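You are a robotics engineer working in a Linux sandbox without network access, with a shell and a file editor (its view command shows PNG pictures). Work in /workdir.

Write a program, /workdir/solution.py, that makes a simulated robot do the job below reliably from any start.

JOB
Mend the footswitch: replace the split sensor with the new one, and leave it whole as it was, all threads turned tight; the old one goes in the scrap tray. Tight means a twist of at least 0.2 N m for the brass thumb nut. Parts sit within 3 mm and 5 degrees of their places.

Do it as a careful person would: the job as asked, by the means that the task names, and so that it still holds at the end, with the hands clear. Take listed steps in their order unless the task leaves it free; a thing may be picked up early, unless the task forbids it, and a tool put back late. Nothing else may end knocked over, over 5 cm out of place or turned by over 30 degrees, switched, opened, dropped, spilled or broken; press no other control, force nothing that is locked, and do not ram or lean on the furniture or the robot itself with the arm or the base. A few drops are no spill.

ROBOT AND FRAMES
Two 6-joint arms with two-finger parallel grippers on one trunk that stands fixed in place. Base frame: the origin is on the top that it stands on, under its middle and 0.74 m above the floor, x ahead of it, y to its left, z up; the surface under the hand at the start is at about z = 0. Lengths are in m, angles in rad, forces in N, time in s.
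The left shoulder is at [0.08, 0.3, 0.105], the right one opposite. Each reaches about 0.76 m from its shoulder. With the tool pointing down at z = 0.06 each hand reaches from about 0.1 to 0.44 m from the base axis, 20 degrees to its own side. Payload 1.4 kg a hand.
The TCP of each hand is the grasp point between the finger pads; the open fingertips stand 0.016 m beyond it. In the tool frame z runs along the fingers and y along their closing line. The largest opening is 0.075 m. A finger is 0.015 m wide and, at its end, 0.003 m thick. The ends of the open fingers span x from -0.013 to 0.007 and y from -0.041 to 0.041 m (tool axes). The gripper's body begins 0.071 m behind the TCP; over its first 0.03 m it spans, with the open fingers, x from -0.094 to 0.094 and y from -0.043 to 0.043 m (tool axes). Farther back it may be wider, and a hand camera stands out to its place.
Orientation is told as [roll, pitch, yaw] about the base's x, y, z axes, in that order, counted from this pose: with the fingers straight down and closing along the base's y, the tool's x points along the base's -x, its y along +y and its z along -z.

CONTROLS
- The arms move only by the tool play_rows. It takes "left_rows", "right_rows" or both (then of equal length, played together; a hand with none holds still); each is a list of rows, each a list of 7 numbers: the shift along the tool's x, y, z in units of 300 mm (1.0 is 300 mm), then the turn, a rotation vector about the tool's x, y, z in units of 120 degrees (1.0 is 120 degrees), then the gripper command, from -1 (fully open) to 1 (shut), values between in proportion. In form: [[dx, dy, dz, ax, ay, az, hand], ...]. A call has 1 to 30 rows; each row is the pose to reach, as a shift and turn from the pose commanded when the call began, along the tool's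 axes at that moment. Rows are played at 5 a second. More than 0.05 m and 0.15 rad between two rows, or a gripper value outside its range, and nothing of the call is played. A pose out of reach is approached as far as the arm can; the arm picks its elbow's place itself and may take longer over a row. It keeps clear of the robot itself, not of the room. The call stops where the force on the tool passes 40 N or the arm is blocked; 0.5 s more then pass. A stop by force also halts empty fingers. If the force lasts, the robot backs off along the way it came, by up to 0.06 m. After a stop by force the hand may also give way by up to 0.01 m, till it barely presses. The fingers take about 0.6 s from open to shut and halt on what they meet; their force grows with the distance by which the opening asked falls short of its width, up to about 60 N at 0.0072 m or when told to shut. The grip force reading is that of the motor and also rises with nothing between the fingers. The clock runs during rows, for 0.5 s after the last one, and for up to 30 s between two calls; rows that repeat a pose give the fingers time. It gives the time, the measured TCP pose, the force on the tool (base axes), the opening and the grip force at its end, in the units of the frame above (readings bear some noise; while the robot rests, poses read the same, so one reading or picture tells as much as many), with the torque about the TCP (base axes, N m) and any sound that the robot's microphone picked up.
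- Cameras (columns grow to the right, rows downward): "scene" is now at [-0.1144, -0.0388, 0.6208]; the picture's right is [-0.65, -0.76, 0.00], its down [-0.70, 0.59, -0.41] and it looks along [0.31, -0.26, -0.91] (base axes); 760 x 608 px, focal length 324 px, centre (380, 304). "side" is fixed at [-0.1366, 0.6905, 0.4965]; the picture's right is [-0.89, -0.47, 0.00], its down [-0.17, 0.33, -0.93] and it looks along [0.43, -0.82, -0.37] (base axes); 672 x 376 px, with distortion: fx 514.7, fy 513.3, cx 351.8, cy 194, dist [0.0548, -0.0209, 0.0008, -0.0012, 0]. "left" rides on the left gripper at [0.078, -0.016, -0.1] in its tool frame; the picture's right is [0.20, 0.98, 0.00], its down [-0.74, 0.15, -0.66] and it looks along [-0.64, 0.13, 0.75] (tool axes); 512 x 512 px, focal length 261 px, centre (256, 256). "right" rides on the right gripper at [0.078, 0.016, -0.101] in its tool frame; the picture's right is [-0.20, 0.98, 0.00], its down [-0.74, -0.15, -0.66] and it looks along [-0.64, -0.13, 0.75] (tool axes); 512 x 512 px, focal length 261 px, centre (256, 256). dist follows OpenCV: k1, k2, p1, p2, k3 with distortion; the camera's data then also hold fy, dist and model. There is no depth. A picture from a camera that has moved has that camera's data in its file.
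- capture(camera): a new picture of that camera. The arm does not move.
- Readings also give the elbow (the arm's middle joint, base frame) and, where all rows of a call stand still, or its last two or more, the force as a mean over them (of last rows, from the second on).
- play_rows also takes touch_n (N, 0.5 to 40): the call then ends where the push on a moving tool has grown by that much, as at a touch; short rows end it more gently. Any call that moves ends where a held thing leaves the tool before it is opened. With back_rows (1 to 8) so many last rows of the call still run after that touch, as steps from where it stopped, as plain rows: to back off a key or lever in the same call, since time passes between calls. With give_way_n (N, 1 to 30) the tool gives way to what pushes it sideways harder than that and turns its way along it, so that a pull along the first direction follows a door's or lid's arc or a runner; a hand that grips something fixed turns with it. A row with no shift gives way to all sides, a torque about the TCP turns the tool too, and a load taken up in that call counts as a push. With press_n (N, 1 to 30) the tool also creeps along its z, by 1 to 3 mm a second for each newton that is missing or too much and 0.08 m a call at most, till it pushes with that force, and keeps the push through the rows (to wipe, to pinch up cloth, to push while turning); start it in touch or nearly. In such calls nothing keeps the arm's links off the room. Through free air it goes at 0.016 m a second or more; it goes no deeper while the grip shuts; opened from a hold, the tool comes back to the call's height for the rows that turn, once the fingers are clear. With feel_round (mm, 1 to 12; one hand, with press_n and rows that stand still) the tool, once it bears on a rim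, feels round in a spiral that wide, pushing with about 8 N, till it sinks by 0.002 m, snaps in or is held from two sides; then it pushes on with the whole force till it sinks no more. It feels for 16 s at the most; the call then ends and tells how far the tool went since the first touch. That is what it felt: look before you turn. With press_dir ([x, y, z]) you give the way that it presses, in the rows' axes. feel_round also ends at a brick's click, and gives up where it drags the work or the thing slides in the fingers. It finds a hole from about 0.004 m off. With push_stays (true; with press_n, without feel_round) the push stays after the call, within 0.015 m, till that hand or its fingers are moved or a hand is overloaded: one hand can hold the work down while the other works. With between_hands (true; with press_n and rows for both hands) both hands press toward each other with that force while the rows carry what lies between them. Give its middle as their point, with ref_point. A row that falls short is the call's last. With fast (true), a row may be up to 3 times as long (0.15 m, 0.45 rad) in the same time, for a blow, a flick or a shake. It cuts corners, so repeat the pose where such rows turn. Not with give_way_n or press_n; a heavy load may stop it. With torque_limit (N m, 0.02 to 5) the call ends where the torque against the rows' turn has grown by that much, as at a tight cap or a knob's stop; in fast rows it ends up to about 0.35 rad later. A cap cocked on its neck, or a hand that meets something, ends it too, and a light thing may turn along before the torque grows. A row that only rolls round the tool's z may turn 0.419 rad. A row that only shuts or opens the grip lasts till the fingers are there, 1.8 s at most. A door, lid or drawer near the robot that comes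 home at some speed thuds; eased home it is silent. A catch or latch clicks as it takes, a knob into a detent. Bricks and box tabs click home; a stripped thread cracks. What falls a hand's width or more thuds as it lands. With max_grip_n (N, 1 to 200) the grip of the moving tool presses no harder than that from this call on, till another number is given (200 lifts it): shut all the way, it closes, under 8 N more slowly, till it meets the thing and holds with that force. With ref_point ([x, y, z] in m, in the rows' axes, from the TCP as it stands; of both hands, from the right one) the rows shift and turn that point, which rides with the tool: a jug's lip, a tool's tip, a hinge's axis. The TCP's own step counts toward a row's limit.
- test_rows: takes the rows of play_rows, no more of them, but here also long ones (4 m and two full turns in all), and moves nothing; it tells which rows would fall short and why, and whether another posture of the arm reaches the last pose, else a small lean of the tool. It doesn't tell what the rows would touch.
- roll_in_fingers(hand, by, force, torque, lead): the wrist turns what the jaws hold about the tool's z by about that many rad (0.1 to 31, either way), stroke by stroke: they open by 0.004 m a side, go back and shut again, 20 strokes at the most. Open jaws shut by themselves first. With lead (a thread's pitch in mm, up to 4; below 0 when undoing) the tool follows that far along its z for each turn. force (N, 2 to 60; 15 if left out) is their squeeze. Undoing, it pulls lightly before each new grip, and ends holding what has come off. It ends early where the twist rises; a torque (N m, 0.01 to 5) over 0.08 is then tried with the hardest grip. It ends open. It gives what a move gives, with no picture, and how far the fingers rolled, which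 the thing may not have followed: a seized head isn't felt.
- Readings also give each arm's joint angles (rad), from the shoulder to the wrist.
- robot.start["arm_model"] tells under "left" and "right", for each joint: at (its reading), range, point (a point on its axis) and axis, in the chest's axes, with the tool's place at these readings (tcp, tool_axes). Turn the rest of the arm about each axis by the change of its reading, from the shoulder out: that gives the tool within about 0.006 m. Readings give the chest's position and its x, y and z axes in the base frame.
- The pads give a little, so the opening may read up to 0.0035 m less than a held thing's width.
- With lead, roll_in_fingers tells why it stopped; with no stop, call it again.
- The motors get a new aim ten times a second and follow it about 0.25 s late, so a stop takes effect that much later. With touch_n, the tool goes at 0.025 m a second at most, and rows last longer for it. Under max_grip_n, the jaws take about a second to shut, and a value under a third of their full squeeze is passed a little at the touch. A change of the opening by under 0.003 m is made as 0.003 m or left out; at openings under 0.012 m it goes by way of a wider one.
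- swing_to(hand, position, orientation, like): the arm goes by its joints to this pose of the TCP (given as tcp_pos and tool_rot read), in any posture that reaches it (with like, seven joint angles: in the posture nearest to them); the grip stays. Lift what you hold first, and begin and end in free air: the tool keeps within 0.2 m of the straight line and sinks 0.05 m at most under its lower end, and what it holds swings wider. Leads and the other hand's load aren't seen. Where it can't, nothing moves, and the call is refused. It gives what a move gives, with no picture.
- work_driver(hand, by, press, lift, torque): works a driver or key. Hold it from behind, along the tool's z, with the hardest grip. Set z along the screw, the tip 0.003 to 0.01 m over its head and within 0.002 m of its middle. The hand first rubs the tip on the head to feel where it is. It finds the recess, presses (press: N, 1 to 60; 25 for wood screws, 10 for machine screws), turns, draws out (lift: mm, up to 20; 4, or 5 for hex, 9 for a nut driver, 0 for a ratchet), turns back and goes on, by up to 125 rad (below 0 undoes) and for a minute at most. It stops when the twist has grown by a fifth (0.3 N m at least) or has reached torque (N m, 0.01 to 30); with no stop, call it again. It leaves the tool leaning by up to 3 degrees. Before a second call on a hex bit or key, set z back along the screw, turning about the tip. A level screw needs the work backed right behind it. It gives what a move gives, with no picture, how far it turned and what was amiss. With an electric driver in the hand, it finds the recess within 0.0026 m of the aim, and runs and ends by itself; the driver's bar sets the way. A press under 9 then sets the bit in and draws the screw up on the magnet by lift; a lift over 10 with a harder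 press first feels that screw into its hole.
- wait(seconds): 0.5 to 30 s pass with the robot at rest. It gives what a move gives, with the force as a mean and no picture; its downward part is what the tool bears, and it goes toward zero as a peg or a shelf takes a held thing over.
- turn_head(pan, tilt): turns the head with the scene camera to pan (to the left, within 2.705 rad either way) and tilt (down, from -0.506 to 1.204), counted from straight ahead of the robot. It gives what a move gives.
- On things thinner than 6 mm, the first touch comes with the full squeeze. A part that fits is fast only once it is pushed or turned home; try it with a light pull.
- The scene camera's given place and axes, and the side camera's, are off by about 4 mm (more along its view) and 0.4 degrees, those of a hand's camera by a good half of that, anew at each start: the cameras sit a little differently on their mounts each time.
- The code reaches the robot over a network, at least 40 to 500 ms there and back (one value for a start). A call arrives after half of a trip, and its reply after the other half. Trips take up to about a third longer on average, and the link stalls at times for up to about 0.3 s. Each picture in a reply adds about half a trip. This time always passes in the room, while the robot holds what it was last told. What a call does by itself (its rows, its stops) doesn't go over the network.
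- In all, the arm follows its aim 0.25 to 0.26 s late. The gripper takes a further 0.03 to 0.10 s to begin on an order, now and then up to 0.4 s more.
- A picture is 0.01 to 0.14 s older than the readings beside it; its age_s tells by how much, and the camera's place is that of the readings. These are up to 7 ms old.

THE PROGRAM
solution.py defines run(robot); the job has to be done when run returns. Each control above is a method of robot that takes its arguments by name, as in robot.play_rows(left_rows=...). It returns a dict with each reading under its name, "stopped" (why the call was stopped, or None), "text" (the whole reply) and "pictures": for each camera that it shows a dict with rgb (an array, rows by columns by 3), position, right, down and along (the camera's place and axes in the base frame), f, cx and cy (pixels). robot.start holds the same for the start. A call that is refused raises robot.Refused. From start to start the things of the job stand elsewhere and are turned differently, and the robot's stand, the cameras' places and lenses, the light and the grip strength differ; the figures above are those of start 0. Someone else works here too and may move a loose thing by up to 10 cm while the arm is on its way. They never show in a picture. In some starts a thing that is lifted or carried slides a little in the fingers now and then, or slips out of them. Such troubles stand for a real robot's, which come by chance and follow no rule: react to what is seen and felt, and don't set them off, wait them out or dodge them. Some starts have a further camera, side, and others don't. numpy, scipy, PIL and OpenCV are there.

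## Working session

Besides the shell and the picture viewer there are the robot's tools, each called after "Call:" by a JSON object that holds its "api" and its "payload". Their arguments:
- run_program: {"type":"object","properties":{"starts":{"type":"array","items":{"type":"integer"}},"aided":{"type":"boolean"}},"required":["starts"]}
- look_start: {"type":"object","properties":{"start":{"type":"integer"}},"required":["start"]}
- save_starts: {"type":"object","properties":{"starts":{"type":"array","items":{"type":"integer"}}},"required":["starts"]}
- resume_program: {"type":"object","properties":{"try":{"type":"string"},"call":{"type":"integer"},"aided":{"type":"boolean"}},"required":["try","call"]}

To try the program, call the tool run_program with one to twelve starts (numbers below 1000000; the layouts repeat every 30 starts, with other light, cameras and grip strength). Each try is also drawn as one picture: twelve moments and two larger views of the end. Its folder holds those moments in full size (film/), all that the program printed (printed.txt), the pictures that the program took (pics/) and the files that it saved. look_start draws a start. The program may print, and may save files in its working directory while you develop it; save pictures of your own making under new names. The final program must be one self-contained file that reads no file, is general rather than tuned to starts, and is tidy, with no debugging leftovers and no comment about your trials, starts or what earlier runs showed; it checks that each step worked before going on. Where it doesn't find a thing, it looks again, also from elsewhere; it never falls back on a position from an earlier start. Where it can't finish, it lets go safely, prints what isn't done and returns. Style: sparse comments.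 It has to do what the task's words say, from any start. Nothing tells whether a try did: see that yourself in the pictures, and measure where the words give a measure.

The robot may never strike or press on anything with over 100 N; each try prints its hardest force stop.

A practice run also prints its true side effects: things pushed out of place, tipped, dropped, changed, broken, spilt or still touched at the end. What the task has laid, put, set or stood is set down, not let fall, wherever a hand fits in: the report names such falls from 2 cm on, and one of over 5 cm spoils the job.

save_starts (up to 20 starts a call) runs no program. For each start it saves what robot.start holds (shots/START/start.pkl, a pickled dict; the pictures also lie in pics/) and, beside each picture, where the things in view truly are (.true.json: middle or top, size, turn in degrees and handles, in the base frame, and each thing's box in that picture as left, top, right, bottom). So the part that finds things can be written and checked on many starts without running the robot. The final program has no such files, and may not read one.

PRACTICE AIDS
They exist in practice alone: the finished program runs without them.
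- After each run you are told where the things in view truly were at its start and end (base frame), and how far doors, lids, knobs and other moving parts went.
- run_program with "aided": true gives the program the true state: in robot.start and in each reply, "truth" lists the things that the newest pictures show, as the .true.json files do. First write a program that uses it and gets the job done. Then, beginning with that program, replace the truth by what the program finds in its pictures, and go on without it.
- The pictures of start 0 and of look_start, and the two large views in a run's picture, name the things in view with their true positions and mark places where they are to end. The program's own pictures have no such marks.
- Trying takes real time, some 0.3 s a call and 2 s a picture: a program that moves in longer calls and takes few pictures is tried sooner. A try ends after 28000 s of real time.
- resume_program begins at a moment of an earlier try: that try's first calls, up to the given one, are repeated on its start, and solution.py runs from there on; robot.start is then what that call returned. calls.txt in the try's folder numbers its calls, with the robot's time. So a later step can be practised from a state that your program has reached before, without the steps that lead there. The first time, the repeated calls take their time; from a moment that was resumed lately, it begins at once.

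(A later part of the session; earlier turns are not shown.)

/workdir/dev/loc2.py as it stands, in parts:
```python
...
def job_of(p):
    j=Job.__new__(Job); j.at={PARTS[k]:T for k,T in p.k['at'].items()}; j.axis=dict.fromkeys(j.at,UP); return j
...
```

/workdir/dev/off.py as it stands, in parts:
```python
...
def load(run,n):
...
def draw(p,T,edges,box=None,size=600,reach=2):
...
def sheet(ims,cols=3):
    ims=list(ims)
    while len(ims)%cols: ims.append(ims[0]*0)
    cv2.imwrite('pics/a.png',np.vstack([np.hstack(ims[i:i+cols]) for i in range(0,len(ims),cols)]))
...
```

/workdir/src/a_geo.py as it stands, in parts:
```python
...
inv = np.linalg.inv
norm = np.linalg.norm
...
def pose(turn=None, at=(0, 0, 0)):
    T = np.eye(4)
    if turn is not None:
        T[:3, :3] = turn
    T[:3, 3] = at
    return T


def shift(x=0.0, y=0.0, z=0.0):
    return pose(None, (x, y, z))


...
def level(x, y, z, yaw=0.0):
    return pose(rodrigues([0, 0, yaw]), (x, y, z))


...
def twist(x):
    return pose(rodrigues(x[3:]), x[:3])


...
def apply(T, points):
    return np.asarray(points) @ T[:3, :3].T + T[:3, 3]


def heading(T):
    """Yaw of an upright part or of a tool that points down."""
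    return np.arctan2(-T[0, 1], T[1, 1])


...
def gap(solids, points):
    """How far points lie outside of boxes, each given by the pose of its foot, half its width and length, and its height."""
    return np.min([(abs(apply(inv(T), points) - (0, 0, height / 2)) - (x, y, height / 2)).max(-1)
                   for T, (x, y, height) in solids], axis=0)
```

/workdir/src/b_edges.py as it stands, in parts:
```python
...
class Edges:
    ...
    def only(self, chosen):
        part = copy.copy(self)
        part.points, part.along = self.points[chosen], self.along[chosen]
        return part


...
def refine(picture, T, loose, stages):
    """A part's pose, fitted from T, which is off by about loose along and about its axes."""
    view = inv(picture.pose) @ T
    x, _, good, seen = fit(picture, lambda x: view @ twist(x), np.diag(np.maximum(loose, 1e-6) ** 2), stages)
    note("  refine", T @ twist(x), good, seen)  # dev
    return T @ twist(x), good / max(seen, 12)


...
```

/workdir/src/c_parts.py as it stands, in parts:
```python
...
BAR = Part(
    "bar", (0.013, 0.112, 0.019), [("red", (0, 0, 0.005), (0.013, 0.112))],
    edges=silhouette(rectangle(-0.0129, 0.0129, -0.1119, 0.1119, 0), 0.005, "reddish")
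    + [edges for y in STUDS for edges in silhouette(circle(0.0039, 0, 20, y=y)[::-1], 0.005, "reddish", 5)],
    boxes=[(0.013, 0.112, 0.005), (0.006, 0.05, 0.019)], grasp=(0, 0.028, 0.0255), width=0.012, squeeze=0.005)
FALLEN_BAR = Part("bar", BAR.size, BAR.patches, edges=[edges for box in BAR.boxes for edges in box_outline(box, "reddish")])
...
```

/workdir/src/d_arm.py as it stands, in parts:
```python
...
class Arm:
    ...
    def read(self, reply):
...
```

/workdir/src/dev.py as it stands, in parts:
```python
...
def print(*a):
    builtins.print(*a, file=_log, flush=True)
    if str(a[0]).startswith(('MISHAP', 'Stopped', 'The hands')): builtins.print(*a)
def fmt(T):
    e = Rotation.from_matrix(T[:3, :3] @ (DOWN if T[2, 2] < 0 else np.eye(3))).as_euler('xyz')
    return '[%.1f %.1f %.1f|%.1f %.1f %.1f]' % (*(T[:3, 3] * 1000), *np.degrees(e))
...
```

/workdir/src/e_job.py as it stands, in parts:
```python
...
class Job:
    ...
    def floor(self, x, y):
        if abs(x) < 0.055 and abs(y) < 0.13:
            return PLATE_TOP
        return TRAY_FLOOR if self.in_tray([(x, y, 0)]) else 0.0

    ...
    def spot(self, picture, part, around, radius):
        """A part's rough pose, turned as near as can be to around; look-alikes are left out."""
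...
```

```bash
cd /workdir && sed -n 1,430p src/e_job.py
```

```text
# ---------------------------------------------------------------- the job

class Job:
    def __init__(self, robot):
        self.robot = robot
        self.head = robot.start["pictures"]["scene"]["position"]
        self.at = {BAR: shift(z=BAR_REST), OLD: shift(z=SEAT), NEW: None, TRAY: None,
                   **{nut: shift(0, y, NUT_REST) for nut, y in STUDS_OF.items()}}
        self.axis = dict.fromkeys(self.at, UP)
        self.arms = [Arm(robot, hand, self.at) for hand in ("left", "right")]

    # ------------------------------------------------------------ finding things

    def overview(self, target):
        """A picture from the head, turned towards a point of the base frame."""
        towards = target - np.array(self.head)
        tilt = np.arctan2(-towards[2], norm(towards[:2]))
        self.robot.turn_head(pan=float(np.arctan2(towards[1], towards[0])), tilt=float(np.clip(tilt, 0, 1.2)))
        return Picture(self.robot.capture(camera="scene")["pictures"]["scene"])

    def survey(self):
        """Finds the footswitch and what belongs to it, and makes the nearer arm ready."""
        picture = Picture(self.robot.start["pictures"]["scene"])
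        mount, share = spot(picture, MOUNT, (0.25, 0, 0), 0.5)
        for y in (-0.3, 0.3, 0):
            if share > 0.35:
                break
            for arm in self.arms:
                if arm.points[0, 1] * y > 0:
                    arm.move(arm.rest_pose(0.16))
            other = self.overview(np.array([0.25, y, 0]))
            T, more = spot(other, MOUNT, (0.25, y, 0), 0.4)
            if more > share:
                picture, mount, share = other, T, more
        if share < 0.2:
            raise Trouble("the footswitch is not to be seen")
        picture.pose = inv(mount) @ picture.pose
        for part in (NEW, TRAY):
            self.at[part] = self.spot(picture, part, np.eye(4), 0.5)
        for arm in self.arms:
            arm.mount = mount
        self.arms.sort(key=lambda arm: norm(arm.points[0, :2] - mount[:2, 3]))
        self.use(self.arm)

    def use(self, arm):
        """Clears the way for an arm; before its first work it looks at its fingers and at the mount."""
        for idle in self.arms:
            if idle is not arm and idle.woken and apart(idle.where(), idle.rest_pose()) > 0.03:
                idle.travel(idle.rest_pose())
        if arm.woken:
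            return
        arm.move(arm.rest_pose(), OPEN)
        shoulder = apply(inv(arm.base()), arm.points[0])[:2]
        outward, distance = np.arctan2(-shoulder[1], -shoulder[0]), norm(shoulder)
        x, y = shoulder * (1 - min(distance, 0.33) / distance)
        sightings, calibrated = 0, False
        for turn, z in ((0, 0.125), (0.9, 0.1), (-0.9, 0.1), (0.4, 0.125), (-0.4, 0.11)):
            arm.move(downward(x, y, z, outward + turn))
            calibrated = calibrated or arm.calibrate_eye()
            sightings += arm.look().mounted
            if calibrated and sightings >= 3:
                break
        if arm is self.arm and not sightings:
            raise Trouble("the %s hand does not see the footswitch" % arm.hand)
        arm.woken = True

    def floor(self, x, y):
        if abs(x) < 0.055 and abs(y) < 0.13:
            return PLATE_TOP
        return TRAY_FLOOR if self.in_tray([(x, y, 0)]) else 0.0

    def support(self, x, y, z):
        """The height nearest to z at which a part may lie there."""
        floor = self.floor(x, y)
        return min([floor] + [SEAT, BAR_REST, NUT_REST] * (floor == PLATE_TOP), key=lambda height: abs(height - z))

    def in_tray(self, points):
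        tray = self.at[TRAY]
        return tray is not None and (abs(apply(inv(tray), points)[:, :2]) < TRAY.size[:2]).all()

    def spot(self, picture, part, around, radius):
        """A part's rough pose, turned as near as can be to around; look-alikes are left out."""
        hidden, view = picture.hidden.copy(), inv(picture.pose)
        if part is NEW:
            picture.cover(view, LABEL, 3)
        if part in NUTS or part is TRAY:
            for nut in NUTS:
                if nut is not part and apart(self.at[nut], around) > 0.02:
                    picture.cover(view @ self.at[nut], nut.corners * 0.9, 1)
        if part in NUTS and self.at[TRAY] is not None:
            picture.cover(view @ raised(self.at[TRAY], 0), TRAY.corners * (1.2, 1.1, 1))
        T, share = spot(picture, part, around[:3, 3], radius)
        for z in (0.004, 0.013, 0.022, 0.031) if part is OLD and share < 0.4 and radius > 0.1 else ():
            other, more = spot(picture, part, raised(around, z)[:3, 3], radius)
            if more > share:
                T, share = other, more
        picture.hidden = hidden
        if share < {OLD: 0.22, TRAY: 0.3}.get(part, 0.45 if radius > 0.2 else 0.25):
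            return None
        return level(*T[:3, 3], heading(around) + (0 if part.round else wrap(heading(T) - heading(around), np.pi)))

    def height_on_stud(self, picture, nut, z):
        T, share = refine(picture, shift(0, STUDS_OF[nut], z), (0.001, 0.001, 0.003, 0, 0, 0), nut.stages(7, 4, 2, 2))
        return T[2, 3] if share > 0.4 and NUT_REST - 0.003 < T[2, 3] < NUT_FREE + 0.0025 else None

    def tumbled(self, picture, part, T, share):
        """Notes where the top of a nut or of the bar near T points. If not up, gives an upright pose in its place."""
        self.axis[part], half = UP, UP * part.size[2] / 2
        if share > 0.7 or part in (NEW, OLD):
            return None
        if part.round:
            tilts = [(yaw, tilt) for tilt, count in ((0, 1), (0.8, 6), (1.57, 10), (2.35, 6), (3.14, 1))
                     for yaw in np.arange(count) * 2 * np.pi / count]
        else:
            tilts = [(0, tilt) for tilt in np.arange(12) * np.pi / 6]
        eye, z = picture.pose[:3, 3], self.floor(*T[:2, 3])
        ray = apply(T, part.patches[0][1]) - eye
        if part.round and gap([(self.at[BAR], BAR.boxes[0])], np.linspace(eye, eye + ray * eye[2] / -ray[2], 150)).min() < 0.002:
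            z = NUT_REST
        middle = eye + ray * (z + 0.011 - eye[2]) / ray[2]
        best, least = None, max(share + 0.05, 0.38) if part.round else 0.25
        for yaw, tilt in tilts:
            guess = level(*middle, heading(T) + yaw) @ twist([0, 0, 0, 0, tilt, 0])
            model, turn = part if part.round else FALLEN_BAR, np.eye(4)
            if part.round and guess[:3, 2] @ ray > 0:
                model, turn = UPTURNED, FLIP
            other, more = refine(picture, guess @ shift(*-half) @ turn, (0.004, 0.004, 0.004, 0.25 if part.round else 0.05, 0.25, 0.03),
                                 model.stages(12, 8, 5, 3, 2, 2))
            if more > least:
                best, least = other @ turn, more
        if best is None or best[2, 2] > UPRIGHT:
            return None
        self.axis[part], middle = best[:3, 2], apply(best, half)
        foot = middle[2] - half[2] * np.cos(lean(best)) - part.size[0] * np.sin(lean(best))
        z, ray = self.support(*middle[:2], foot), middle - eye
        note("  tumbled", best[:3, 2], round(least, 2), round(share, 2), middle, z)  # dev
        return level(*(middle + part.round * ray * (z - foot) / ray[2])[:2], z, heading(T if part.round else best))

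    def locate(self, arm, part, guess):
        """A part's pose as the hand's camera sees it near guess, or None."""
        picture = arm.look()
        T = self.spot(picture, part, guess, 0.025)
        if T is None or apart(T, guess) > 0.02:
            T = self.spot(picture, part, guess, 0.12)
        if T is None:
            return None
        spin = 0 if part.round else 0.05
        ray = apply(T, (0, 0, part.patches[0][1][2])) - picture.pose[:3, 3]
        free, share = None, 0.2
        for z in [T[2, 3]] + [z for z in (0.003, 0.018, 0.034) if abs(z - T[2, 3]) > 0.007]:
            other, more = refine(picture, shift(*ray * (z - T[2, 3]) / ray[2]) @ T,
                                 (0.006, 0.006, 0.012, 0.08, 0.08 if part.round else 0.02, spin),
                                 part.stages(12, 8, 5, 3, 2, 2))
            if more > share + 0.1:
                free, share = other, more
            if share > 0.55:
                break
        fallen = self.tumbled(picture, part, T, share)
        if fallen is not None or free is None:
            return fallen
        if part.round and apart(free, shift(0, STUDS_OF[part])) < 0.005:
            z = self.height_on_stud(picture, part, free[2, 3])
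            if z:
                return level(0, STUDS_OF[part], z, heading(guess))
        z = self.support(*free[:3, 3])
        if not picture.mounted and part is NEW and lean(free) < 0.12:
            flat = arm.learn(picture, part.stages(12, 8, 5, 3, 2, 2), flattened(T, z), (0.01, 0.01, 0, 0, 0, 0.05))
            return free if flat is None else flat
        if abs(z - free[2, 3]) < 0.004 and lean(free) < 0.1:
            flat, flat_share = refine(picture, flattened(free, z), (0.004, 0.004, 0, 0, 0, spin), part.stages(6, 3, 2, 2))
            if flat_share > 0.6 * share:
                return flat
        return free

    def search(self, part, arm):
        """Yields likely places of a part, as seen from the head and then by the hand from further places."""
        last = self.at[part]
        around = np.eye(4) if last is None else flattened(last, 0)
        for offset in (None, (0, 0, 0), (0, 0.03, 1), (0, -0.03, -1), (0, 0.15, 0), (0, -0.15, 0),
                       (0.06, 0.3, 0), (0.06, -0.3, 0), (-0.06, 0.07, 0), (0.08, -0.07, 0)):
            pictures = []
            if offset:
                view = self.view_pose(arm, np.clip(around[0, 3] + offset[0], -0.06, 0.04), around[1, 3] + offset[1], offset[2])
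                if view is None:
                    continue
                self.use(arm)
                arm.travel(view, None if arm.load else OPEN)
                pictures.append(arm.look())
            pictures.append(self.overview(apply(arm.base(), around[:3, 3])))
            pictures[-1].pose = inv(arm.base()) @ pictures[-1].pose
            for picture in pictures:
                T = self.spot(picture, part, around, 0.5 if last is None else 0.15 if part is OLD else 0.3)
                if T is not None:
                    yield raised(T, max(T[2, 3], self.floor(*T[:2, 3])))

    def view_pose(self, arm, x, y, turn):
        out = np.array([x, y]) - apply(inv(arm.base()), arm.points[0])[:2]
        T = downward(x, y, 0.115, np.arctan2(out[1], out[0]) + turn)
        return T if arm.reaches(T) else None

    # ------------------------------------------------------------ taking and placing

    def facing(self, arm, part, T, along=0.0):
        """Of the like poses of a part, the one in which the arm holds it best, or None.

        along is how far from its usual place the part is to be gripped.
        """
        hold = inv(arm.held) if arm.load is part else shift(0, along) @ part.hold
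        best, least = None, np.inf
        for turn in np.arange(0, 6.28, np.pi / 12 if part.round else np.pi):
            like = T @ level(0, 0, 0, turn)
            if arm.reaches(like @ hold):
                cost = abs(arm.joints_for(like @ hold)[5] - (arm.q[5] if arm.load in NUTS else 0))
                cost += (9 if part is BAR else 0.5) * (turn > 0 and not part.round)
                if part.round:
                    fingers = apply(shift(z=0.003) @ like @ hold, finger_points(part.width + 0.012))
                    cost -= 1000 * min(gap(FIXTURES + arm.solids(but=part), fingers).min(), 0.004)
                    cost += 60 * self.askew(part, like)
                if cost < least:
                    best, least = like, cost
        return best

    def askew(self, part, T):
        """How far the fingers' closing line at T is from a diameter of a nut."""
        return abs(self.axis[part] @ T[:3, 0]) if part.round else 0

    def grasp(self, part, T, arms):
        """The first arm that can take a part at T, if need be off its middle: arm, pose and offset, or None."""
        for along in part.offsets:
            for arm in arms:
                like = self.facing(arm, part, T, along)
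                if like is not None:
                    return arm, like, along
        return None

    def aside(self, part, arms):
        """A free place for a part that these arms reach."""
        places = [level(0, y, 0, np.pi / 2) for y in (0.19, 0.24, 0.29, -0.17)]
        if part.round:
            places = [shift(0.037, 1.14 * side * STUDS_OF[part], PLATE_TOP) for side in (1, -1)] + places
        else:
            places = [shift(x, y) for y in (0.04, -0.04, 0.1) for x in (0.085, 0.135)] + places + [shift(0.085, -0.1)]
        for T in places:
            points = apply(T, np.linspace(*part.ends, 20))
            gaps = [(abs(apply(inv(place), points)[:, :2]) - other.size[:2]).max(1).min()
                    for other, place in self.at.items() if other is not part and place is not None]
            if min(gaps) > part.size[0] + 0.008 and all(self.facing(arm, part, T) is not None for arm in arms):
                return T
        raise Trouble("there is no free place for the %s" % part.name)

    def approach(self, part, arm, T, along):
        """Brings the open fingers round a part, by looks on the way down; None if it is not there."""
        opening = part.width + (0.012 if part.round else 0.024)
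        near = False
        for _ in range(8):
            hold = shift(0, along) @ part.hold
            tool = shift(z=part.size[2] + 0.022 - hold[2, 3]) @ T @ hold
            if not near:
                tool = raised(tool, np.clip(tool[2, 3] + 0.04, 0.085, 0.1))
                if arm.joints_for(tool) is None:
                    tool = raised(tool, 0.08)
            arm.travel(tool, opening)
            seen = self.locate(arm, part, T)
            if seen is None:
                return None
            astray = abs(apply(inv(T) @ seen, part.ends)[:, :2] - part.ends[:, :2]).max()
            self.at[part], T = aligned(seen, T if self.at[part] is None else self.at[part]), seen
            if part.round and self.on_stud(part):
                raise Mishap("the %s is on its stud" % part.name)
            if max(astray, apart(arm.where(), T @ hold)) > 0.02 or self.askew(part, T) > 0.3 or not arm.reaches(T @ hold):
                grasp, near = self.grasp(part, T, [arm]), False
                if grasp is None:
                    raise Mishap("the %s is out of reach" % part.name)
                _, T, along = grasp
            elif near and astray < 0.004:
                arm.move(T @ hold, pace=0.008)
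                return T
            else:
                near = True
        return None

    def pick(self, part, arm):
        """Finds a part and lifts it with this arm; from a place that is awkward for it, the part is first brought nearer."""
        known = [] if self.at[part] is None else [self.at[part]]
        for T in itertools.chain(known, self.search(part, arm)):
            grasp = self.grasp(part, T, [arm]) or self.grasp(part, T, self.arms)
            if grasp is None:
                continue
            taker = grasp[0]
            self.use(taker)
            T = self.approach(part, *grasp)
            if T is not None:
                self.seize(taker, part, T)
                if taker is not arm or (part is not OLD and abs((part.hold @ arm.held)[1, 3]) > 0.012):
                    self.put_down(taker, self.aside(part, [taker, arm]))
                    self.pick(part, arm)
                return
        raise Trouble("the %s is not to be found within reach" % part.name)

    def seize(self, arm, part, T):
        """Grips a part at T and lifts it. One that has fallen over is stood up first, to be taken anew."""
        arm.grip(part.squeeze)
        if self.axis[part][2] > UPRIGHT and (part.round or arm.spans(part)):
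            arm.take(part, T)
            self.lift(arm)
            return
        arm.grip(np.clip(arm.width - 0.004, 0, part.squeeze))
        if not arm.grips():
            raise Mishap("the fingers missed the %s" % part.name)
        arm.load, arm.held = part, inv(arm.where()) @ T
        self.lift(arm)
        if part is not OLD:
            (self.stand_up if part.round else self.roll_up)(arm)
            raise Mishap("the %s had fallen over" % part.name)

    def turning_place(self, arm, tools):
        """A free place before the mount where the hand can take the poses that tools gives for it."""
        now = heading(arm.where() @ arm.held)
        for yaw, x, y in itertools.product(sorted((0, np.pi), key=lambda yaw: abs(wrap(yaw - now))),
                                           (0.1, 0.115), (0, 0.05, 0.1, 0.15, 0.2, -0.05)):
            place = level(x, y, 0, yaw)
            room = gap(arm.solids(but=arm.load), apply(place, np.linspace((0, -0.1, 0), (0, 0.1, 0), 20))).min()
            if room > 0.02 and all(arm.reaches(T) for T in [place @ inv(arm.held), *tools(place)]):
                return place
        raise Trouble("there is no room to turn the %s over" % arm.load.name)

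    def roll_up(self, arm):
        """Sets a long part that is held on its side down leaning so far that it settles upright."""
        part, T = arm.load, arm.where() @ arm.held
        across, angle = T[0, 0], ROLL * (arm.width < part.width)
        if part is BAR:
            self.tumbled(arm.look(), part, T, 0)
            across, angle = (self.axis[part] + (0.3, 0, 0)) @ T[:3, 0], ROLL * (self.axis[part][2] < UPRIGHT)
        leaning = twist([0, 0, 0.014, 0, -angle * np.sign(across), 0]) @ shift(z=-0.013)
        place = self.turning_place(arm, lambda place: [place @ leaning @ inv(arm.held)])
        arm.travel(raised(place, CARRY) @ inv(arm.held))
        arm.move(shift(z=0.02) @ place @ leaning @ inv(arm.held))
        self.lower(arm, place @ leaning)
        self.at[part] = place
        arm.move(shift(z=0.06) @ place @ part.hold)

    def lift(self, arm):
        """Lifts what the hand holds straight up, unless it is fast to something, and gives its pose."""
        part, start = arm.load, arm.where()
        height = CARRY - apply(start @ arm.held, part.ends)[:, 2].min()
        for z in (0.008, height) if height > 0.012 else (height,) if height > 0.002 else ():
            arm.move(shift(z=z) @ start, pace=0.006)
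            if arm.pull() > 7:
                arm.move(start, pace=0.006)
                self.at[part] = arm.let_go()
                raise Mishap("the %s does not come free" % part.name)
        return arm.see_load(arm.look())

    def put_down(self, arm, goal):
        """Carries the load over goal, lowers it till it bears, and lets go."""
        part = arm.load
        goal = self.facing(arm, part, goal)
        if goal is None:
            raise Mishap("the %s cannot be put there" % part.name)
        for _ in range(3):
            arm.travel(raised(goal, CARRY) @ inv(arm.held))
            if apart(arm.see_load(arm.look()), goal) < 0.01:
                break
        self.lower(arm, goal)

    def lower(self, arm, goal):
        part = arm.load
        for above in (0.008, 0.002, -0.003, -0.007, -0.011, -0.015, -0.019):
            tool = shift(z=above) @ goal @ inv(arm.held)
            arm.move(tool, pace=0.012)
            if arm.where()[2, 3] - tool[2, 3] > 0.002 and above < 0.005:
                break
        self.at[part] = flattened(arm.let_go(), goal[2, 3])
        if lean(arm.where()) > 0.4:
            arm.move(arm.where() @ shift(z=-0.025), pace=0.005)
        arm.rise()

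    def press(self, arm, goal, depth):
        """Lowers the load to depth under goal; where it catches, rubs it round. Tells if it got near goal."""
        arm.move(shift(z=-depth) @ goal @ inv(arm.held), pace=0.004)
        for radius in (0.002, 0.0035, None):
            T = arm.see_load(arm.look())
            down = T[2, 3] < goal[2, 3] + 2 * depth
            if down or not radius:
                return down
            tool = shift(z=-depth) @ goal @ inv(arm.held)
            ring = [shift(radius * np.cos(a), radius * np.sin(a)) @ tool for a in np.arange(12) * np.pi / 5] + [tool]
            path = [arm.joints_for(T, margin=0) for T in ring]
            if any(q is None for q in path):
                return False
            arm.play(arm.against_friction(path))

    def insert(self, arm, goal, entry):
        """Lines the load up over goal, just above the height at which it may catch, and lowers it home."""
        part = arm.load
        goal = self.facing(arm, part, goal)
        if goal is None:
            raise Mishap("the place of the %s is out of reach" % part.name)
        over = raised(goal, entry + 0.004)
        for _ in range(3):
            arm.see_load(arm.hover(raised(goal, CARRY) @ inv(arm.held)))
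            for count in range(6):
                arm.move(over @ inv(arm.held), pace=0.01, insist=count > 0)
                T = arm.see_load(arm.look())
                miss = norm((apply(T, part.ends) - apply(over, part.ends))[:, :2], axis=1).max()
                note("  miss", round(miss * 1000, 2))  # dev
                if miss < 0.0007 + 0.0001 * count:
                    break
            halfway = raised(goal, max(goal[2, 3], entry - 0.005))
            if self.press(arm, halfway, 0.001) and (halfway[2, 3] == goal[2, 3] or self.press(arm, goal, 0.002)):
                self.at[part] = arm.let_go()
                return
        raise Mishap("the %s does not go home" % part.name)

    def recover(self):
        """Sets down what is still held and lifts the hands."""
        for arm in self.arms:
            if arm.load and arm.grips():
                self.lift(arm)
                self.put_down(arm, self.aside(arm.load, [arm]))
            elif arm.load:
                part, T = arm.load, arm.let_go()
                self.at[part] = flattened(T, self.floor(*T[:2, 3]))
            elif arm.opening < CLEAR:
                arm.grip(max(CLEAR, arm.width))
            arm.rise()
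```

```bash
cd /workdir && sed -n 430,700p src/e_job.py; cat dev/loc2.py; cat dev/off.py; cat lg.sh; cat dev/sub.py
```

```text
            arm.rise()

    def attempt(self, step, *args):
        """Does a step, beginning it again after each mishap."""
        for count in range(8):
            try:
                if count:
                    self.recover()
                return step(*args)
            except (Mishap, self.robot.Refused) as mishap:
                why = str(mishap)
                note("MISHAP", why)  # dev
        raise Trouble(why)

    # ------------------------------------------------------------ the nuts

    def nut_height(self, nut, picture=None):
        """Measures how high a nut sits on its stud; if it is not there, notes where it is."""
        y, z = STUDS_OF[nut], self.at[nut][2, 3]
        z = self.height_on_stud(picture or self.arm.look(), nut, z)
        if z is None:
            self.at[nut] = shift(0, y, PLATE_TOP)
            raise Mishap("the %s is not seen on its stud" % nut.name)
        self.at[nut] = shift(0, y, z)
        return z

    def on_stud(self, nut):
        T = self.at[nut]
        upright = lean(T) < 0.1 and self.axis[nut][2] > UPRIGHT
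        return upright and apart(T, shift(0, STUDS_OF[nut])) < 0.003 and NUT_REST - 0.003 < T[2, 3] < NUT_FREE + 0.0025

    def stand_up(self, arm):
        """Sets a fallen nut down where there is room, and rolls it upright by quarter turns between the fingers."""
        nut = arm.load
        place = self.turning_place(arm, lambda place: [rocked(place, 0.006, angle) for angle in (-ROCK, ROCK)])
        arm.travel(raised(place, CARRY) @ inv(arm.held))
        self.lower(arm, place)
        T = self.locate(arm, nut, place)
        if T is None or apart(T, place) > 0.015 or self.axis[nut][2] > UPRIGHT or self.askew(nut, place) > 0.3:
            return
        _, across, up = self.axis[nut] @ place[:3, :3]
        self.at[nut] = place = level(*T[:2, 3], 0, heading(place))
        angle = -ROCK if across < -0.5 else ROCK
        arm.move(rocked(place, 0.04, -angle), nut.width + 0.018)
        for z in (0.006, 0.012) if up < -0.7 else (0.012,):
            arm.move(rocked(place, 0.025, -angle))
            arm.move(rocked(place, z, -angle), pace=0.008)
            arm.grip(nut.squeeze)
            for height, way in ((0.025, -1), (0.025, 1), (0.016 - z, 1)):
                arm.move(rocked(place, height, way * angle), pace=0.008)
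            arm.grip(nut.width + 0.018)
            arm.move(rocked(place, 0.025, angle))
        arm.move(shift(z=0.065) @ place @ nut.hold)

    def straddle(self, nut, yaw):
        """Puts the open fingers round a nut on its stud, and gives the nut's height."""
        arm, y = self.arm, STUDS_OF[nut]
        self.use(arm)
        z = self.nut_height(nut, arm.hover(downward(0, y, 0.08, yaw), CLEAR))
        arm.move(downward(0, y, z + NUT_GRASP, yaw), pace=0.01)
        return self.nut_height(nut)

    def take_off(self, nut):
        """Runs a nut up its stud by quick strokes, counting its way, and pulls it off by slow ones."""
        arm, y = self.arm, STUDS_OF[nut]
        if not self.on_stud(nut):
            return self.set_aside(nut)
        low, high = arm.yaw_range(y)
        rise = PITCH * (high - low) / (2 * np.pi)
        z = max(self.straddle(nut, low), NUT_REST)
        for count in range(24):
            if z + rise < THREAD_END - 0.0007:
                arm.stroke(y, z + NUT_GRASP, z + rise + NUT_GRASP, low, high, HARD if count == 0 else nut.squeeze)
            elif self.pull_off(nut, z, low, high):
                self.lift(arm)
                return self.put_down(arm, self.aside(nut, [arm]))
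            z = min(z + rise, THREAD_END)
            if count % 4 == 1:
                z = min(z, self.nut_height(nut) + HEIGHT_DOUBT)
            self.at[nut] = shift(0, y, z)
        raise Mishap("the %s does not come up its stud" % nut.name)

    def pull_off(self, nut, z, low, high):
        """Turns a nut under a light pull. Tells if it came off; if not, it is let go again."""
        arm, y = self.arm, STUDS_OF[nut]
        arm.move(downward(0, y, z + NUT_GRASP, low))
        arm.grip(nut.squeeze)
        before = arm.take(nut, shift(0, y, z))
        pulled = arm.where()[2, 3] + 0.005
        arm.move(downward(0, y, pulled, low))
        arm.stroke(y, pulled, pulled, low, high, nut.squeeze, back=False, rate=0.2)
        arm.move(downward(0, y, pulled + 0.004, high))
        if arm.see_load(arm.look())[2, 3] > before[2, 3] + 0.0035:
            return True
        arm.move(downward(0, y, pulled - 0.004, high))
        arm.let_go()
        arm.play(arm.against_friction(arm.way_back(y, z + NUT_GRASP, high, low)), fast=True)
        return False

    def put_on(self, nut):
        """Starts a nut on its stud, runs it down and turns it tight."""
        arm, y, z = self.arm, STUDS_OF[nut], NUT_REST
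        if not self.on_stud(nut):
            self.pick(nut, arm)
            self.insert(arm, shift(0, y, NUT_FREE), STUD_TOP)
            self.at[nut], z = shift(0, y, NUT_FREE), THREAD_END
        low, high = arm.yaw_range(y)
        drop = PITCH * (high - low) / (2 * np.pi)
        z = max(z, self.straddle(nut, high) - HEIGHT_DOUBT)
        for count in range(20):
            if z - drop < NUT_REST + 0.001:
                break
            arm.stroke(y, z + NUT_GRASP - 0.001, z - drop + NUT_GRASP - 0.001, high, low, nut.squeeze)
            z -= drop
            if count % 3 == 2:
                z = max(z, self.nut_height(nut) - HEIGHT_DOUBT)
            self.at[nut] = shift(0, y, z)
        else:
            raise Mishap("the %s does not run down its stud" % nut.name)
        self.tighten(nut, low, high)
        arm.rise()
        if self.nut_height(nut) > NUT_REST + 0.0025:
            raise Mishap("the %s is tight before it is down" % nut.name)

    def tighten(self, nut, low, high):
        """Turns a nut by long steps till it bears, then by short ones till it is tight."""
        arm, y, z, peak = self.arm, STUDS_OF[nut], NUT_REST + NUT_GRASP, 0
        for _ in range(7):
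            yaw = high - 0.1
            arm.move(downward(0, y, z, yaw))
            friction = np.clip(arm.twist(), 0.04, 0.2)
            arm.grip(HARD)
            if not arm.grips():
                raise Mishap("the fingers missed the %s" % nut.name)
            while peak < TIGHT and yaw > low + 0.1:
                step = min(0.42 if peak < 0.1 else 0.09, yaw - low)
                arm.stroke(y, z, z, yaw, yaw - step, HARD, back=False)
                yaw, peak = yaw - step, max(peak, arm.twist() - friction)
            arm.grip(CLEAR)
            if peak >= TIGHT:
                return
            arm.play(arm.against_friction(arm.way_back(y, z, yaw, high)), fast=True)
            arm.look()
        self.at[nut] = shift(0, y, PLATE_TOP)
        raise Mishap("the %s does not get tight" % nut.name)

    # ------------------------------------------------------------ the other parts

    def set_aside(self, part):
        self.pick(part, self.arm)
        self.put_down(self.arm, self.aside(part, [self.arm]))

    def find_tray(self, arm):
        self.at[TRAY] = next(self.search(TRAY, arm), None)
        if self.at[TRAY] is None:
            raise Trouble("the scrap tray is not to be seen")

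    def place_in_tray(self, arm):
        """The place nearest to the tray's middle to which the arm can bring the split sensor, or None."""
        for x, y, yaw in sorted(itertools.product((0, 1, -1), repeat=3), key=norm):
            T = self.facing(arm, OLD, raised(self.at[TRAY], TRAY_FLOOR) @ level(0.014 * x, 0.012 * y, 0, 0.17 * yaw))
            if T is not None:
                return T
        return None

    def over_tray(self, arm):
        """Carries the split sensor over the tray, and gives its place in it."""
        goal = self.place_in_tray(arm)
        for _ in range(5):
            if goal is None:
                break
            arm.travel(raised(goal, CARRY) @ inv(arm.held))
            picture = arm.look()
            T = arm.see_load(picture)
            picture.cover(inv(arm.eye) @ arm.held, OLD.corners)
            tray = self.spot(picture, TRAY, raised(self.at[TRAY], 0), 0.12)
            if tray is None:
                self.find_tray(arm)
            else:
                self.at[TRAY] = tray
            goal = self.place_in_tray(arm)
            if tray is not None and goal is not None and apart(T, goal) < 0.02 and abs(wrap(heading(T) - heading(goal))) < 0.25:
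                return goal
        raise Mishap("the hand does not get over the scrap tray")

    def scrap(self):
        if self.at[TRAY] is None:
            self.find_tray(self.arm)
        arm = next((arm for arm in self.arms if self.place_in_tray(arm) is not None), None)
        if arm is None:
            self.at[TRAY] = None
            raise Mishap("the scrap tray is out of reach")
        if not self.in_tray(apply(self.at[OLD], OLD.ends)):
            self.pick(OLD, arm)
            self.lower(arm, self.over_tray(arm))
        T = self.locate(arm, OLD, self.at[OLD])
        if T is not None:
            self.at[OLD] = T
        if not self.in_tray(apply(self.at[OLD], OLD.ends)):
            raise Mishap("the split sensor is not in the tray")

    def fit_part(self, part, height, entry):
        arm, goal = self.arm, shift(z=height)
        self.pick(part, arm)
        self.insert(arm, goal, entry)
        arm.rise(0.07)
        T = self.locate(arm, part, self.at[part])
        if T is not None:
            self.at[part] = T
        if T is None or norm(abs(apply(T, part.ends)) - abs(apply(goal, part.ends)), axis=1).max() > 0.002:
            raise Mishap("the %s does not sit in its place" % part.name)

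    def retire(self):
        self.recover()
        for arm in self.arms:
            if arm.woken:
                arm.travel(arm.rest_pose(), OPEN)

    def release(self):
        """Sets down what is held right where it is, and lifts the hands."""
        for arm in self.arms:
            with contextlib.suppress(Trouble, self.robot.Refused):
                if arm.load:
                    T = arm.where() @ arm.held
                    self.lower(arm, raised(T, self.floor(*T[:2, 3])))
            with contextlib.suppress(Trouble, self.robot.Refused):
                arm.load = None
                arm.grip(max(CLEAR, arm.width))
                arm.rise(0.12)


def run(robot):
    job = None if RESUME else Job(robot)
    steps = [("find the footswitch", Job.survey),
             *[("take off the " + nut.name, Job.take_off, nut) for nut in NUTS],
             ("take off the bar", Job.set_aside, BAR),
             ("scrap the split sensor", Job.scrap),
             ("fit the new sensor", Job.fit_part, NEW, SEAT, CRADLE_TOP),
             ("put back the bar", Job.fit_part, BAR, BAR_REST, STUD_TOP),
             *[("put back and tighten the " + nut.name, Job.put_on, nut) for nut in NUTS]]
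    job, steps = dev_begin(job, robot, steps)  # dev
    try:
        while steps:
            job.attempt(steps[0][1], job, *steps[0][2:])
            if checkpoint(job, steps[0][0]): return  # dev
            steps.pop(0)
    except Trouble as why:
        print("Stopped: %s. Not done: %s." % (why, "; ".join(step[0] for step in steps)))
    try:
        job.attempt(job.retire)
    except Trouble as why:
        job.release()
        print("The hands may not be clear: %s." % why)
exec(open('dev/off.py').read()); exec(open('src/e_job.py').read())
class FakeArm:
    def __init__(s,p): s.p=p
    def look(s): s.p.mounted=True; return s.p
def job_of(p):
    j=Job.__new__(Job); j.at={PARTS[k]:T for k,T in p.k['at'].items()}; j.axis=dict.fromkeys(j.at,UP); return j
def true_of(p,name):
    m={'bar':'red pressure bar','new sensor':'sensor','left nut':'brass thumb nut','right nut':'brass thumb nut'}.get(name,name)
    o=np.array([0.257,-0.29,0]) if p.k['base'][1,3]<-0.1 else np.array([0.207,0.06,0])
    return [(((np.array(t['centre'])-o)*1000).round(),t['tilt']) for t in p.k['truth'] if t['name']==m]
def test(run,i,name,guess=None):
    p=load(run,i); j=job_of(p); part=PARTS[name]; t=time.time()
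    T=j.locate(FakeArm(p),part,j.at[part] if guess is None else guess)
    print(run[-3:],i,name,fmt(T),j.axis[part].round(2),'%.1fs'%(time.time()-t),'true',[t for t in true_of(p,name) if 'nut' not in name or t[1]>5])
import sys,pickle,json,time,numpy as np,cv2
for f in ('a_geo','b_edges','c_parts','d_arm'): exec(open(f'src/{f}.py').read())
np.set_printoptions(precision=2,suppress=True,linewidth=200)
def fmt(T):
    if T is None: return 'None'
    e = Rotation.from_matrix(T[:3, :3] @ (DOWN if T[2, 2] < 0 else np.eye(3))).as_euler('xyz')
    return '[%.1f %.1f %.1f|%.1f %.1f %.1f]' % (*(T[:3, 3] * 1000), *np.degrees(e))
QUIET=False
def note(kind,*a):
    if not QUIET: print(kind,*[fmt(x) if isinstance(x,np.ndarray) and x.shape==(4,4) else x for x in a])
def load(run,n):
    k=pickle.load(open(f'runs/{run}/k{n:03d}.pkl','rb')); P=k['pose']
    p=Picture(dict(f=k.get('f',261.1),cx=k['rgb'].shape[1]/2,cy=k['rgb'].shape[0]/2,right=P[:3,0],down=P[:3,1],along=P[:3,2],position=P[:3,3],rgb=k['rgb']))
    if 'hidden' in k: p.hidden=k['hidden'].copy()
    else:
        c=inv(k['eye']); p.cover(c,HAND_BODY)
        for side in (1,-1):
            corners=finger_outline(k['width'],side); p.cover(c,corners[:5]); root=corners[5]+[0,0.02*side,-0.03]
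            p.cover(c,[corners[0],corners[4],corners[5],root,root-[0,0.035*side,0]])
    p.tool=P@inv(k['eye']); p.k=k
    return p
def draw(p,T,edges,box=None,size=600,reach=2):
    V=inv(p.pose)@T
    pts=np.concatenate([p.project(V,e.points) for e in edges]); pts=pts[p.shows(pts)] if p.shows(pts).any() else pts
    if box is None:
        c=(pts.min(0)+pts.max(0))/2; h=(pts.max(0)-pts.min(0)).max()/2+12; box=(c[0]-h,c[1]-h,2*h)
    S=size/box[2]
    im=cv2.warpAffine(np.ascontiguousarray(p.rgb[...,::-1]).astype(np.uint8),np.array([[S,0,-box[0]*S],[0,S,-box[1]*S]]),(size,size),flags=cv2.INTER_CUBIC)
    for e in edges:
        P,u,n,_=p.find_edges(V,e,reach); m=p.project(V,P)
        for a,b,nn in zip(m,u,n):
            ok=abs((a-b)@nn)<0.7
            cv2.circle(im,tuple(((a-box[:2])*S).astype(int)),2,(0,255,0) if ok else (255,0,255),-1)
            if not ok: cv2.line(im,tuple(((a-box[:2])*S).astype(int)),tuple(((b-box[:2])*S).astype(int)),(255,0,255),1)
    return im
def sheet(ims,cols=3):
    ims=list(ims)
    while len(ims)%cols: ims.append(ims[0]*0)
    cv2.imwrite('pics/a.png',np.vstack([np.hstack(ims[i:i+cols]) for i in range(0,len(ims),cols)]))
PARTS={p.name:p for p in (*NUTS,BAR,NEW,OLD,TRAY)}
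def solids_of(p):
    at={PARTS[k]:T for k,T in p.k['at'].items()}
    if p.k['load']: at[PARTS[p.k['load']]]=p.tool@p.k['held']
    return [(T,b) for part,T in at.items() if T is not None and part is not TRAY for b in part.boxes]
def prep(run,n):
    p=load(run,n)
    if p.k['load']: p.cover(inv(p.k['eye'])@p.k['held'],PARTS[p.k['load']].corners,3)
    return p
#!/bin/bash
# usage: lg.sh RUN [from-regex] [lines] : compact log
sed -n "/${2:-.}/,\$p" runs/$1/log.txt | grep -v "^  refine\|^  sight\|^  pic [0-9]* $\|^    \|^  File\|^Traceback\|^$" | sed 's/aim-q \[[^]]*\] //; s/ play / /; s/{.fast.: True}/fast/' | cut -c1-${W:-190} | head -${3:-80}
def sub(f,a,b):
    f='/workdir/src/'+f+'.py'; s=open(f).read(); assert s.count(a)==1,(f,s.count(a),a); open(f,'w').write(s.replace(a,b))
def between(f,a,z,b):
    f='/workdir/src/'+f+'.py'; s=open(f).read(); assert s.count(a)==1,(f,s.count(a),a); i=s.index(a); j=s.index(z,i+1) if z else len(s); open(f,'w').write(s[:i]+b+s[j:])
```

```bash
cd /workdir && cat dev/att.py | head -40; for r in 029_start108 029_start119; do echo $r; grep -n "DROP bar" -A40 runs/$r/log.txt | grep "pic \|DROP\|MISHAP" | cut -c1-200 | head -14; done
```

```text
exec(open('dev/off.py').read())
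QUIET=True
FLIP = pose(np.diag([1.0, -1.0, -1.0]), (0, 0, 0.014))
UH=[Edges(circle(0.0036, 0.014, 16), "dark", 2), Edges(circle(0.0134, 0.0107), "light", 2, side=1)]
UNDER=Part("u",NUTS[0].size,NUTS[0].patches,edges=UH+silhouette(circle(0.0134, 0.001), 0.0097, "any", 6),rough=UH+silhouette(circle(0.0134, 0.001), 0.0097, "yellowish", 3),turn=0)
def attitude(p,centre,verbose=False):
    out=[]
    for tilt,count in ((0,1),(0.8,6),(1.57,10),(2.35,6),(3.14,1)):
        for a in np.arange(count)*2*np.pi/count:
            T=level(*centre,a)@pose(rodrigues([tilt,0,0]))@shift(z=-0.007)
            part,F=(NUTS[0],np.eye(4)) if apply(inv(T),p.pose[:3,3])[2]>0.007 else (UNDER,FLIP)
            T,s=refine(p,T@F,(0.004,0.004,0.004,0.25,0.25,0),part.stages(12,8,5,3,2,2))
            out.append((s,T@F))
    out.sort(key=lambda o:-o[0])
    return out
def show(T):
    n=T[:3,2]; return 'c%s tilt %.0f az %.0f'%((apply(T,(0,0,0.007))*1000).round(1),np.degrees(np.arccos(n[2])),np.degrees(np.arctan2(n[1],n[0])))
029_start108
627:DROP bar [45.3 18.3 49.8|-0.2 -0.1 0.0]
629-MISHAP the bar slipped out
645-  pic 46 red pressure bar [0.234, 0.069, 0.025] yaw -90.0 tilt 81 z [0.011, 0.04]
653-  pic 47 red pressure bar [0.234, 0.069, 0.025] yaw -90.0 tilt 81 z [0.011, 0.04]
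662-  pic 48 red pressure bar [0.234, 0.069, 0.025] yaw -90.0 tilt 81 z [0.011, 0.04]
029_start119
497:DROP bar [25.1 9.9 52.8|-0.3 -0.2 -0.1]
499-MISHAP the bar slipped out
514-  pic 42 red pressure bar [0.228, 0.065, 0.027] yaw -90.0 tilt 59 z [0.011, 0.043]
520-  pic 43 red pressure bar [0.228, 0.065, 0.027] yaw -90.0 tilt 59 z [0.011, 0.043]
524-  pic 44 red pressure bar [0.228, 0.065, 0.027] yaw -90.0 tilt 59 z [0.011, 0.043]
532-  pic 45 red pressure bar [0.228, 0.065, 0.027] yaw -90.0 tilt 59 z [0.011, 0.043]
```

```bash
cd /workdir && cat > /tmp/t1.py <<'E'
exec(open('dev/loc2.py').read())
QUIET=True
def bounding(eye):
    out=[]
    solids=[(shift(),b) for b in BAR.boxes]
    for e in FALLEN_BAR.edges:
        d=eye-e.points; d/=norm(d,axis=1,keepdims=True)
        rays=e.points[:,None]+d[:,None]*np.linspace(-0.04,0.04,81)[:,None]
        out.append(e.only(gap(solids,rays).min(1)>-0.0003))
    return out
ims=[]
for run,i,c in (('029_start108',46,(0.027,0.009,0.0255)),('029_start108',47,(0.027,0.009,0.0255)),('029_start119',42,(0.021,0.005,0.027)),('029_start119',44,(0.021,0.005,0.027))):
    p=load(run,i); j=job_of(p)
    T=j.spot(p,BAR,j.at[BAR],0.12); print(run,i,fmt(T))
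    if T is None: continue
    eye=p.pose[:3,3]; z=j.floor(*T[:2,3]); ray=apply(T,BAR.patches[0][1])-eye; middle=eye+ray*(z+0.011-eye[2])/ray[2]
    res=[]
    for tilt in np.arange(12)*np.pi/6:
        g=level(*middle,heading(T))@twist([0,0,0,0,tilt,0])@shift(z=-0.0095)
        ed=bounding(apply(inv(g),eye))
        o,m=refine(p,g,(0.004,0.004,0.004,0.05,0.25,0.03),[(ed,r) for r in (12,8,5,3,2,2)])
        ed=bounding(apply(inv(o),eye))
        o,m=refine(p,o,(0.002,0.004,0.002,0.02,0.1,0.01),[(ed,r) for r in (3,2,2)])
        res.append((m,o,ed,tilt))
    res.sort(key=lambda r:-r[0])
    for m,o,ed,t in res[:4]: print('  ',round(m,2),round(np.degrees(t)),fmt(o),o[:3,2].round(2),(apply(o,(0,0,0.0095))*1000).round(1))
    ims.append(draw(p,res[0][1],res[0][2],box=(0,0,512),size=700))
sheet(ims,2)
E
python3 /tmp/t1.py
```

```text
029_start108 46 [20.6 7.7 0.0|0.0 0.0 0.0]
   0.67 90 [17.1 18.0 21.4|-3.5 81.3 -3.3] [0.99 0.   0.15] [26.4 18.1 22.8]
   0.65 150 [17.9 18.1 30.7|-0.9 -60.9 1.0] [ 0.87 -0.   -0.49] [26.2 18.1 26.1]
   0.62 60 [16.3 18.0 17.6|-2.7 80.4 -2.5] [0.99 0.   0.17] [25.7 18.  19.2]
   0.59 330 [23.8 17.9 11.2|-0.0 -13.2 0.0] [-0.23  0.    0.97] [21.7 17.9 20.4]
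029_start108 47 [30.6 -34.8 -9.8|0.0 0.0 0.0]
   0.63 90 [16.9 -13.1 25.1|-0.9 84.9 -0.8] [1.   0.   0.09] [ 26.4 -13.1  25.9]
   0.55 60 [18.0 -12.6 16.4|0.3 83.3 0.5] [0.99 0.   0.12] [ 27.4 -12.6  17.5]
   0.51 210 [30.5 -13.6 28.4|0.6 22.4 0.4] [-0.38  0.01 -0.92] [ 26.9 -13.5  19.6]
   0.51 300 [31.5 -13.4 15.6|0.3 -31.3 -0.0] [-0.52 -0.01  0.85] [ 26.6 -13.5  23.7]
029_start119 42 [17.9 4.4 10.2|0.0 0.0 0.0]
   0.81 30 [12.8 3.7 15.5|-0.3 59.6 -0.2] [0.86 0.   0.51] [20.9  3.8 20.4]
   0.64 150 [12.9 4.5 32.8|0.2 -55.5 -0.1] [ 0.82  0.   -0.57] [20.8  4.5 27.4]
   0.63 60 [12.8 8.5 16.2|-0.0 59.8 0.0] [0.86 0.   0.5 ] [21.   8.5 21. ]
   0.59 120 [12.5 5.0 27.3|0.4 -53.9 -0.3] [ 0.81  0.   -0.59] [20.2  5.  21.7]
029_start119 44 [19.9 4.4 10.2|0.0 0.0 0.0]
   0.62 120 [11.8 7.7 32.5|1.4 -68.1 -1.2] [ 0.93  0.   -0.37] [20.6  7.8 29. ]
   0.61 60 [13.4 8.5 18.6|0.3 60.6 0.2] [ 0.87 -0.    0.49] [21.7  8.5 23.3]
   0.57 30 [17.2 7.7 8.3|-0.2 36.7 -0.1] [0.6 0.  0.8] [22.9  7.8 15.9]
   0.54 210 [21.1 11.4 30.4|2.7 27.2 1.5] [-0.46  0.04 -0.89] [16.7 11.8 22. ]
```

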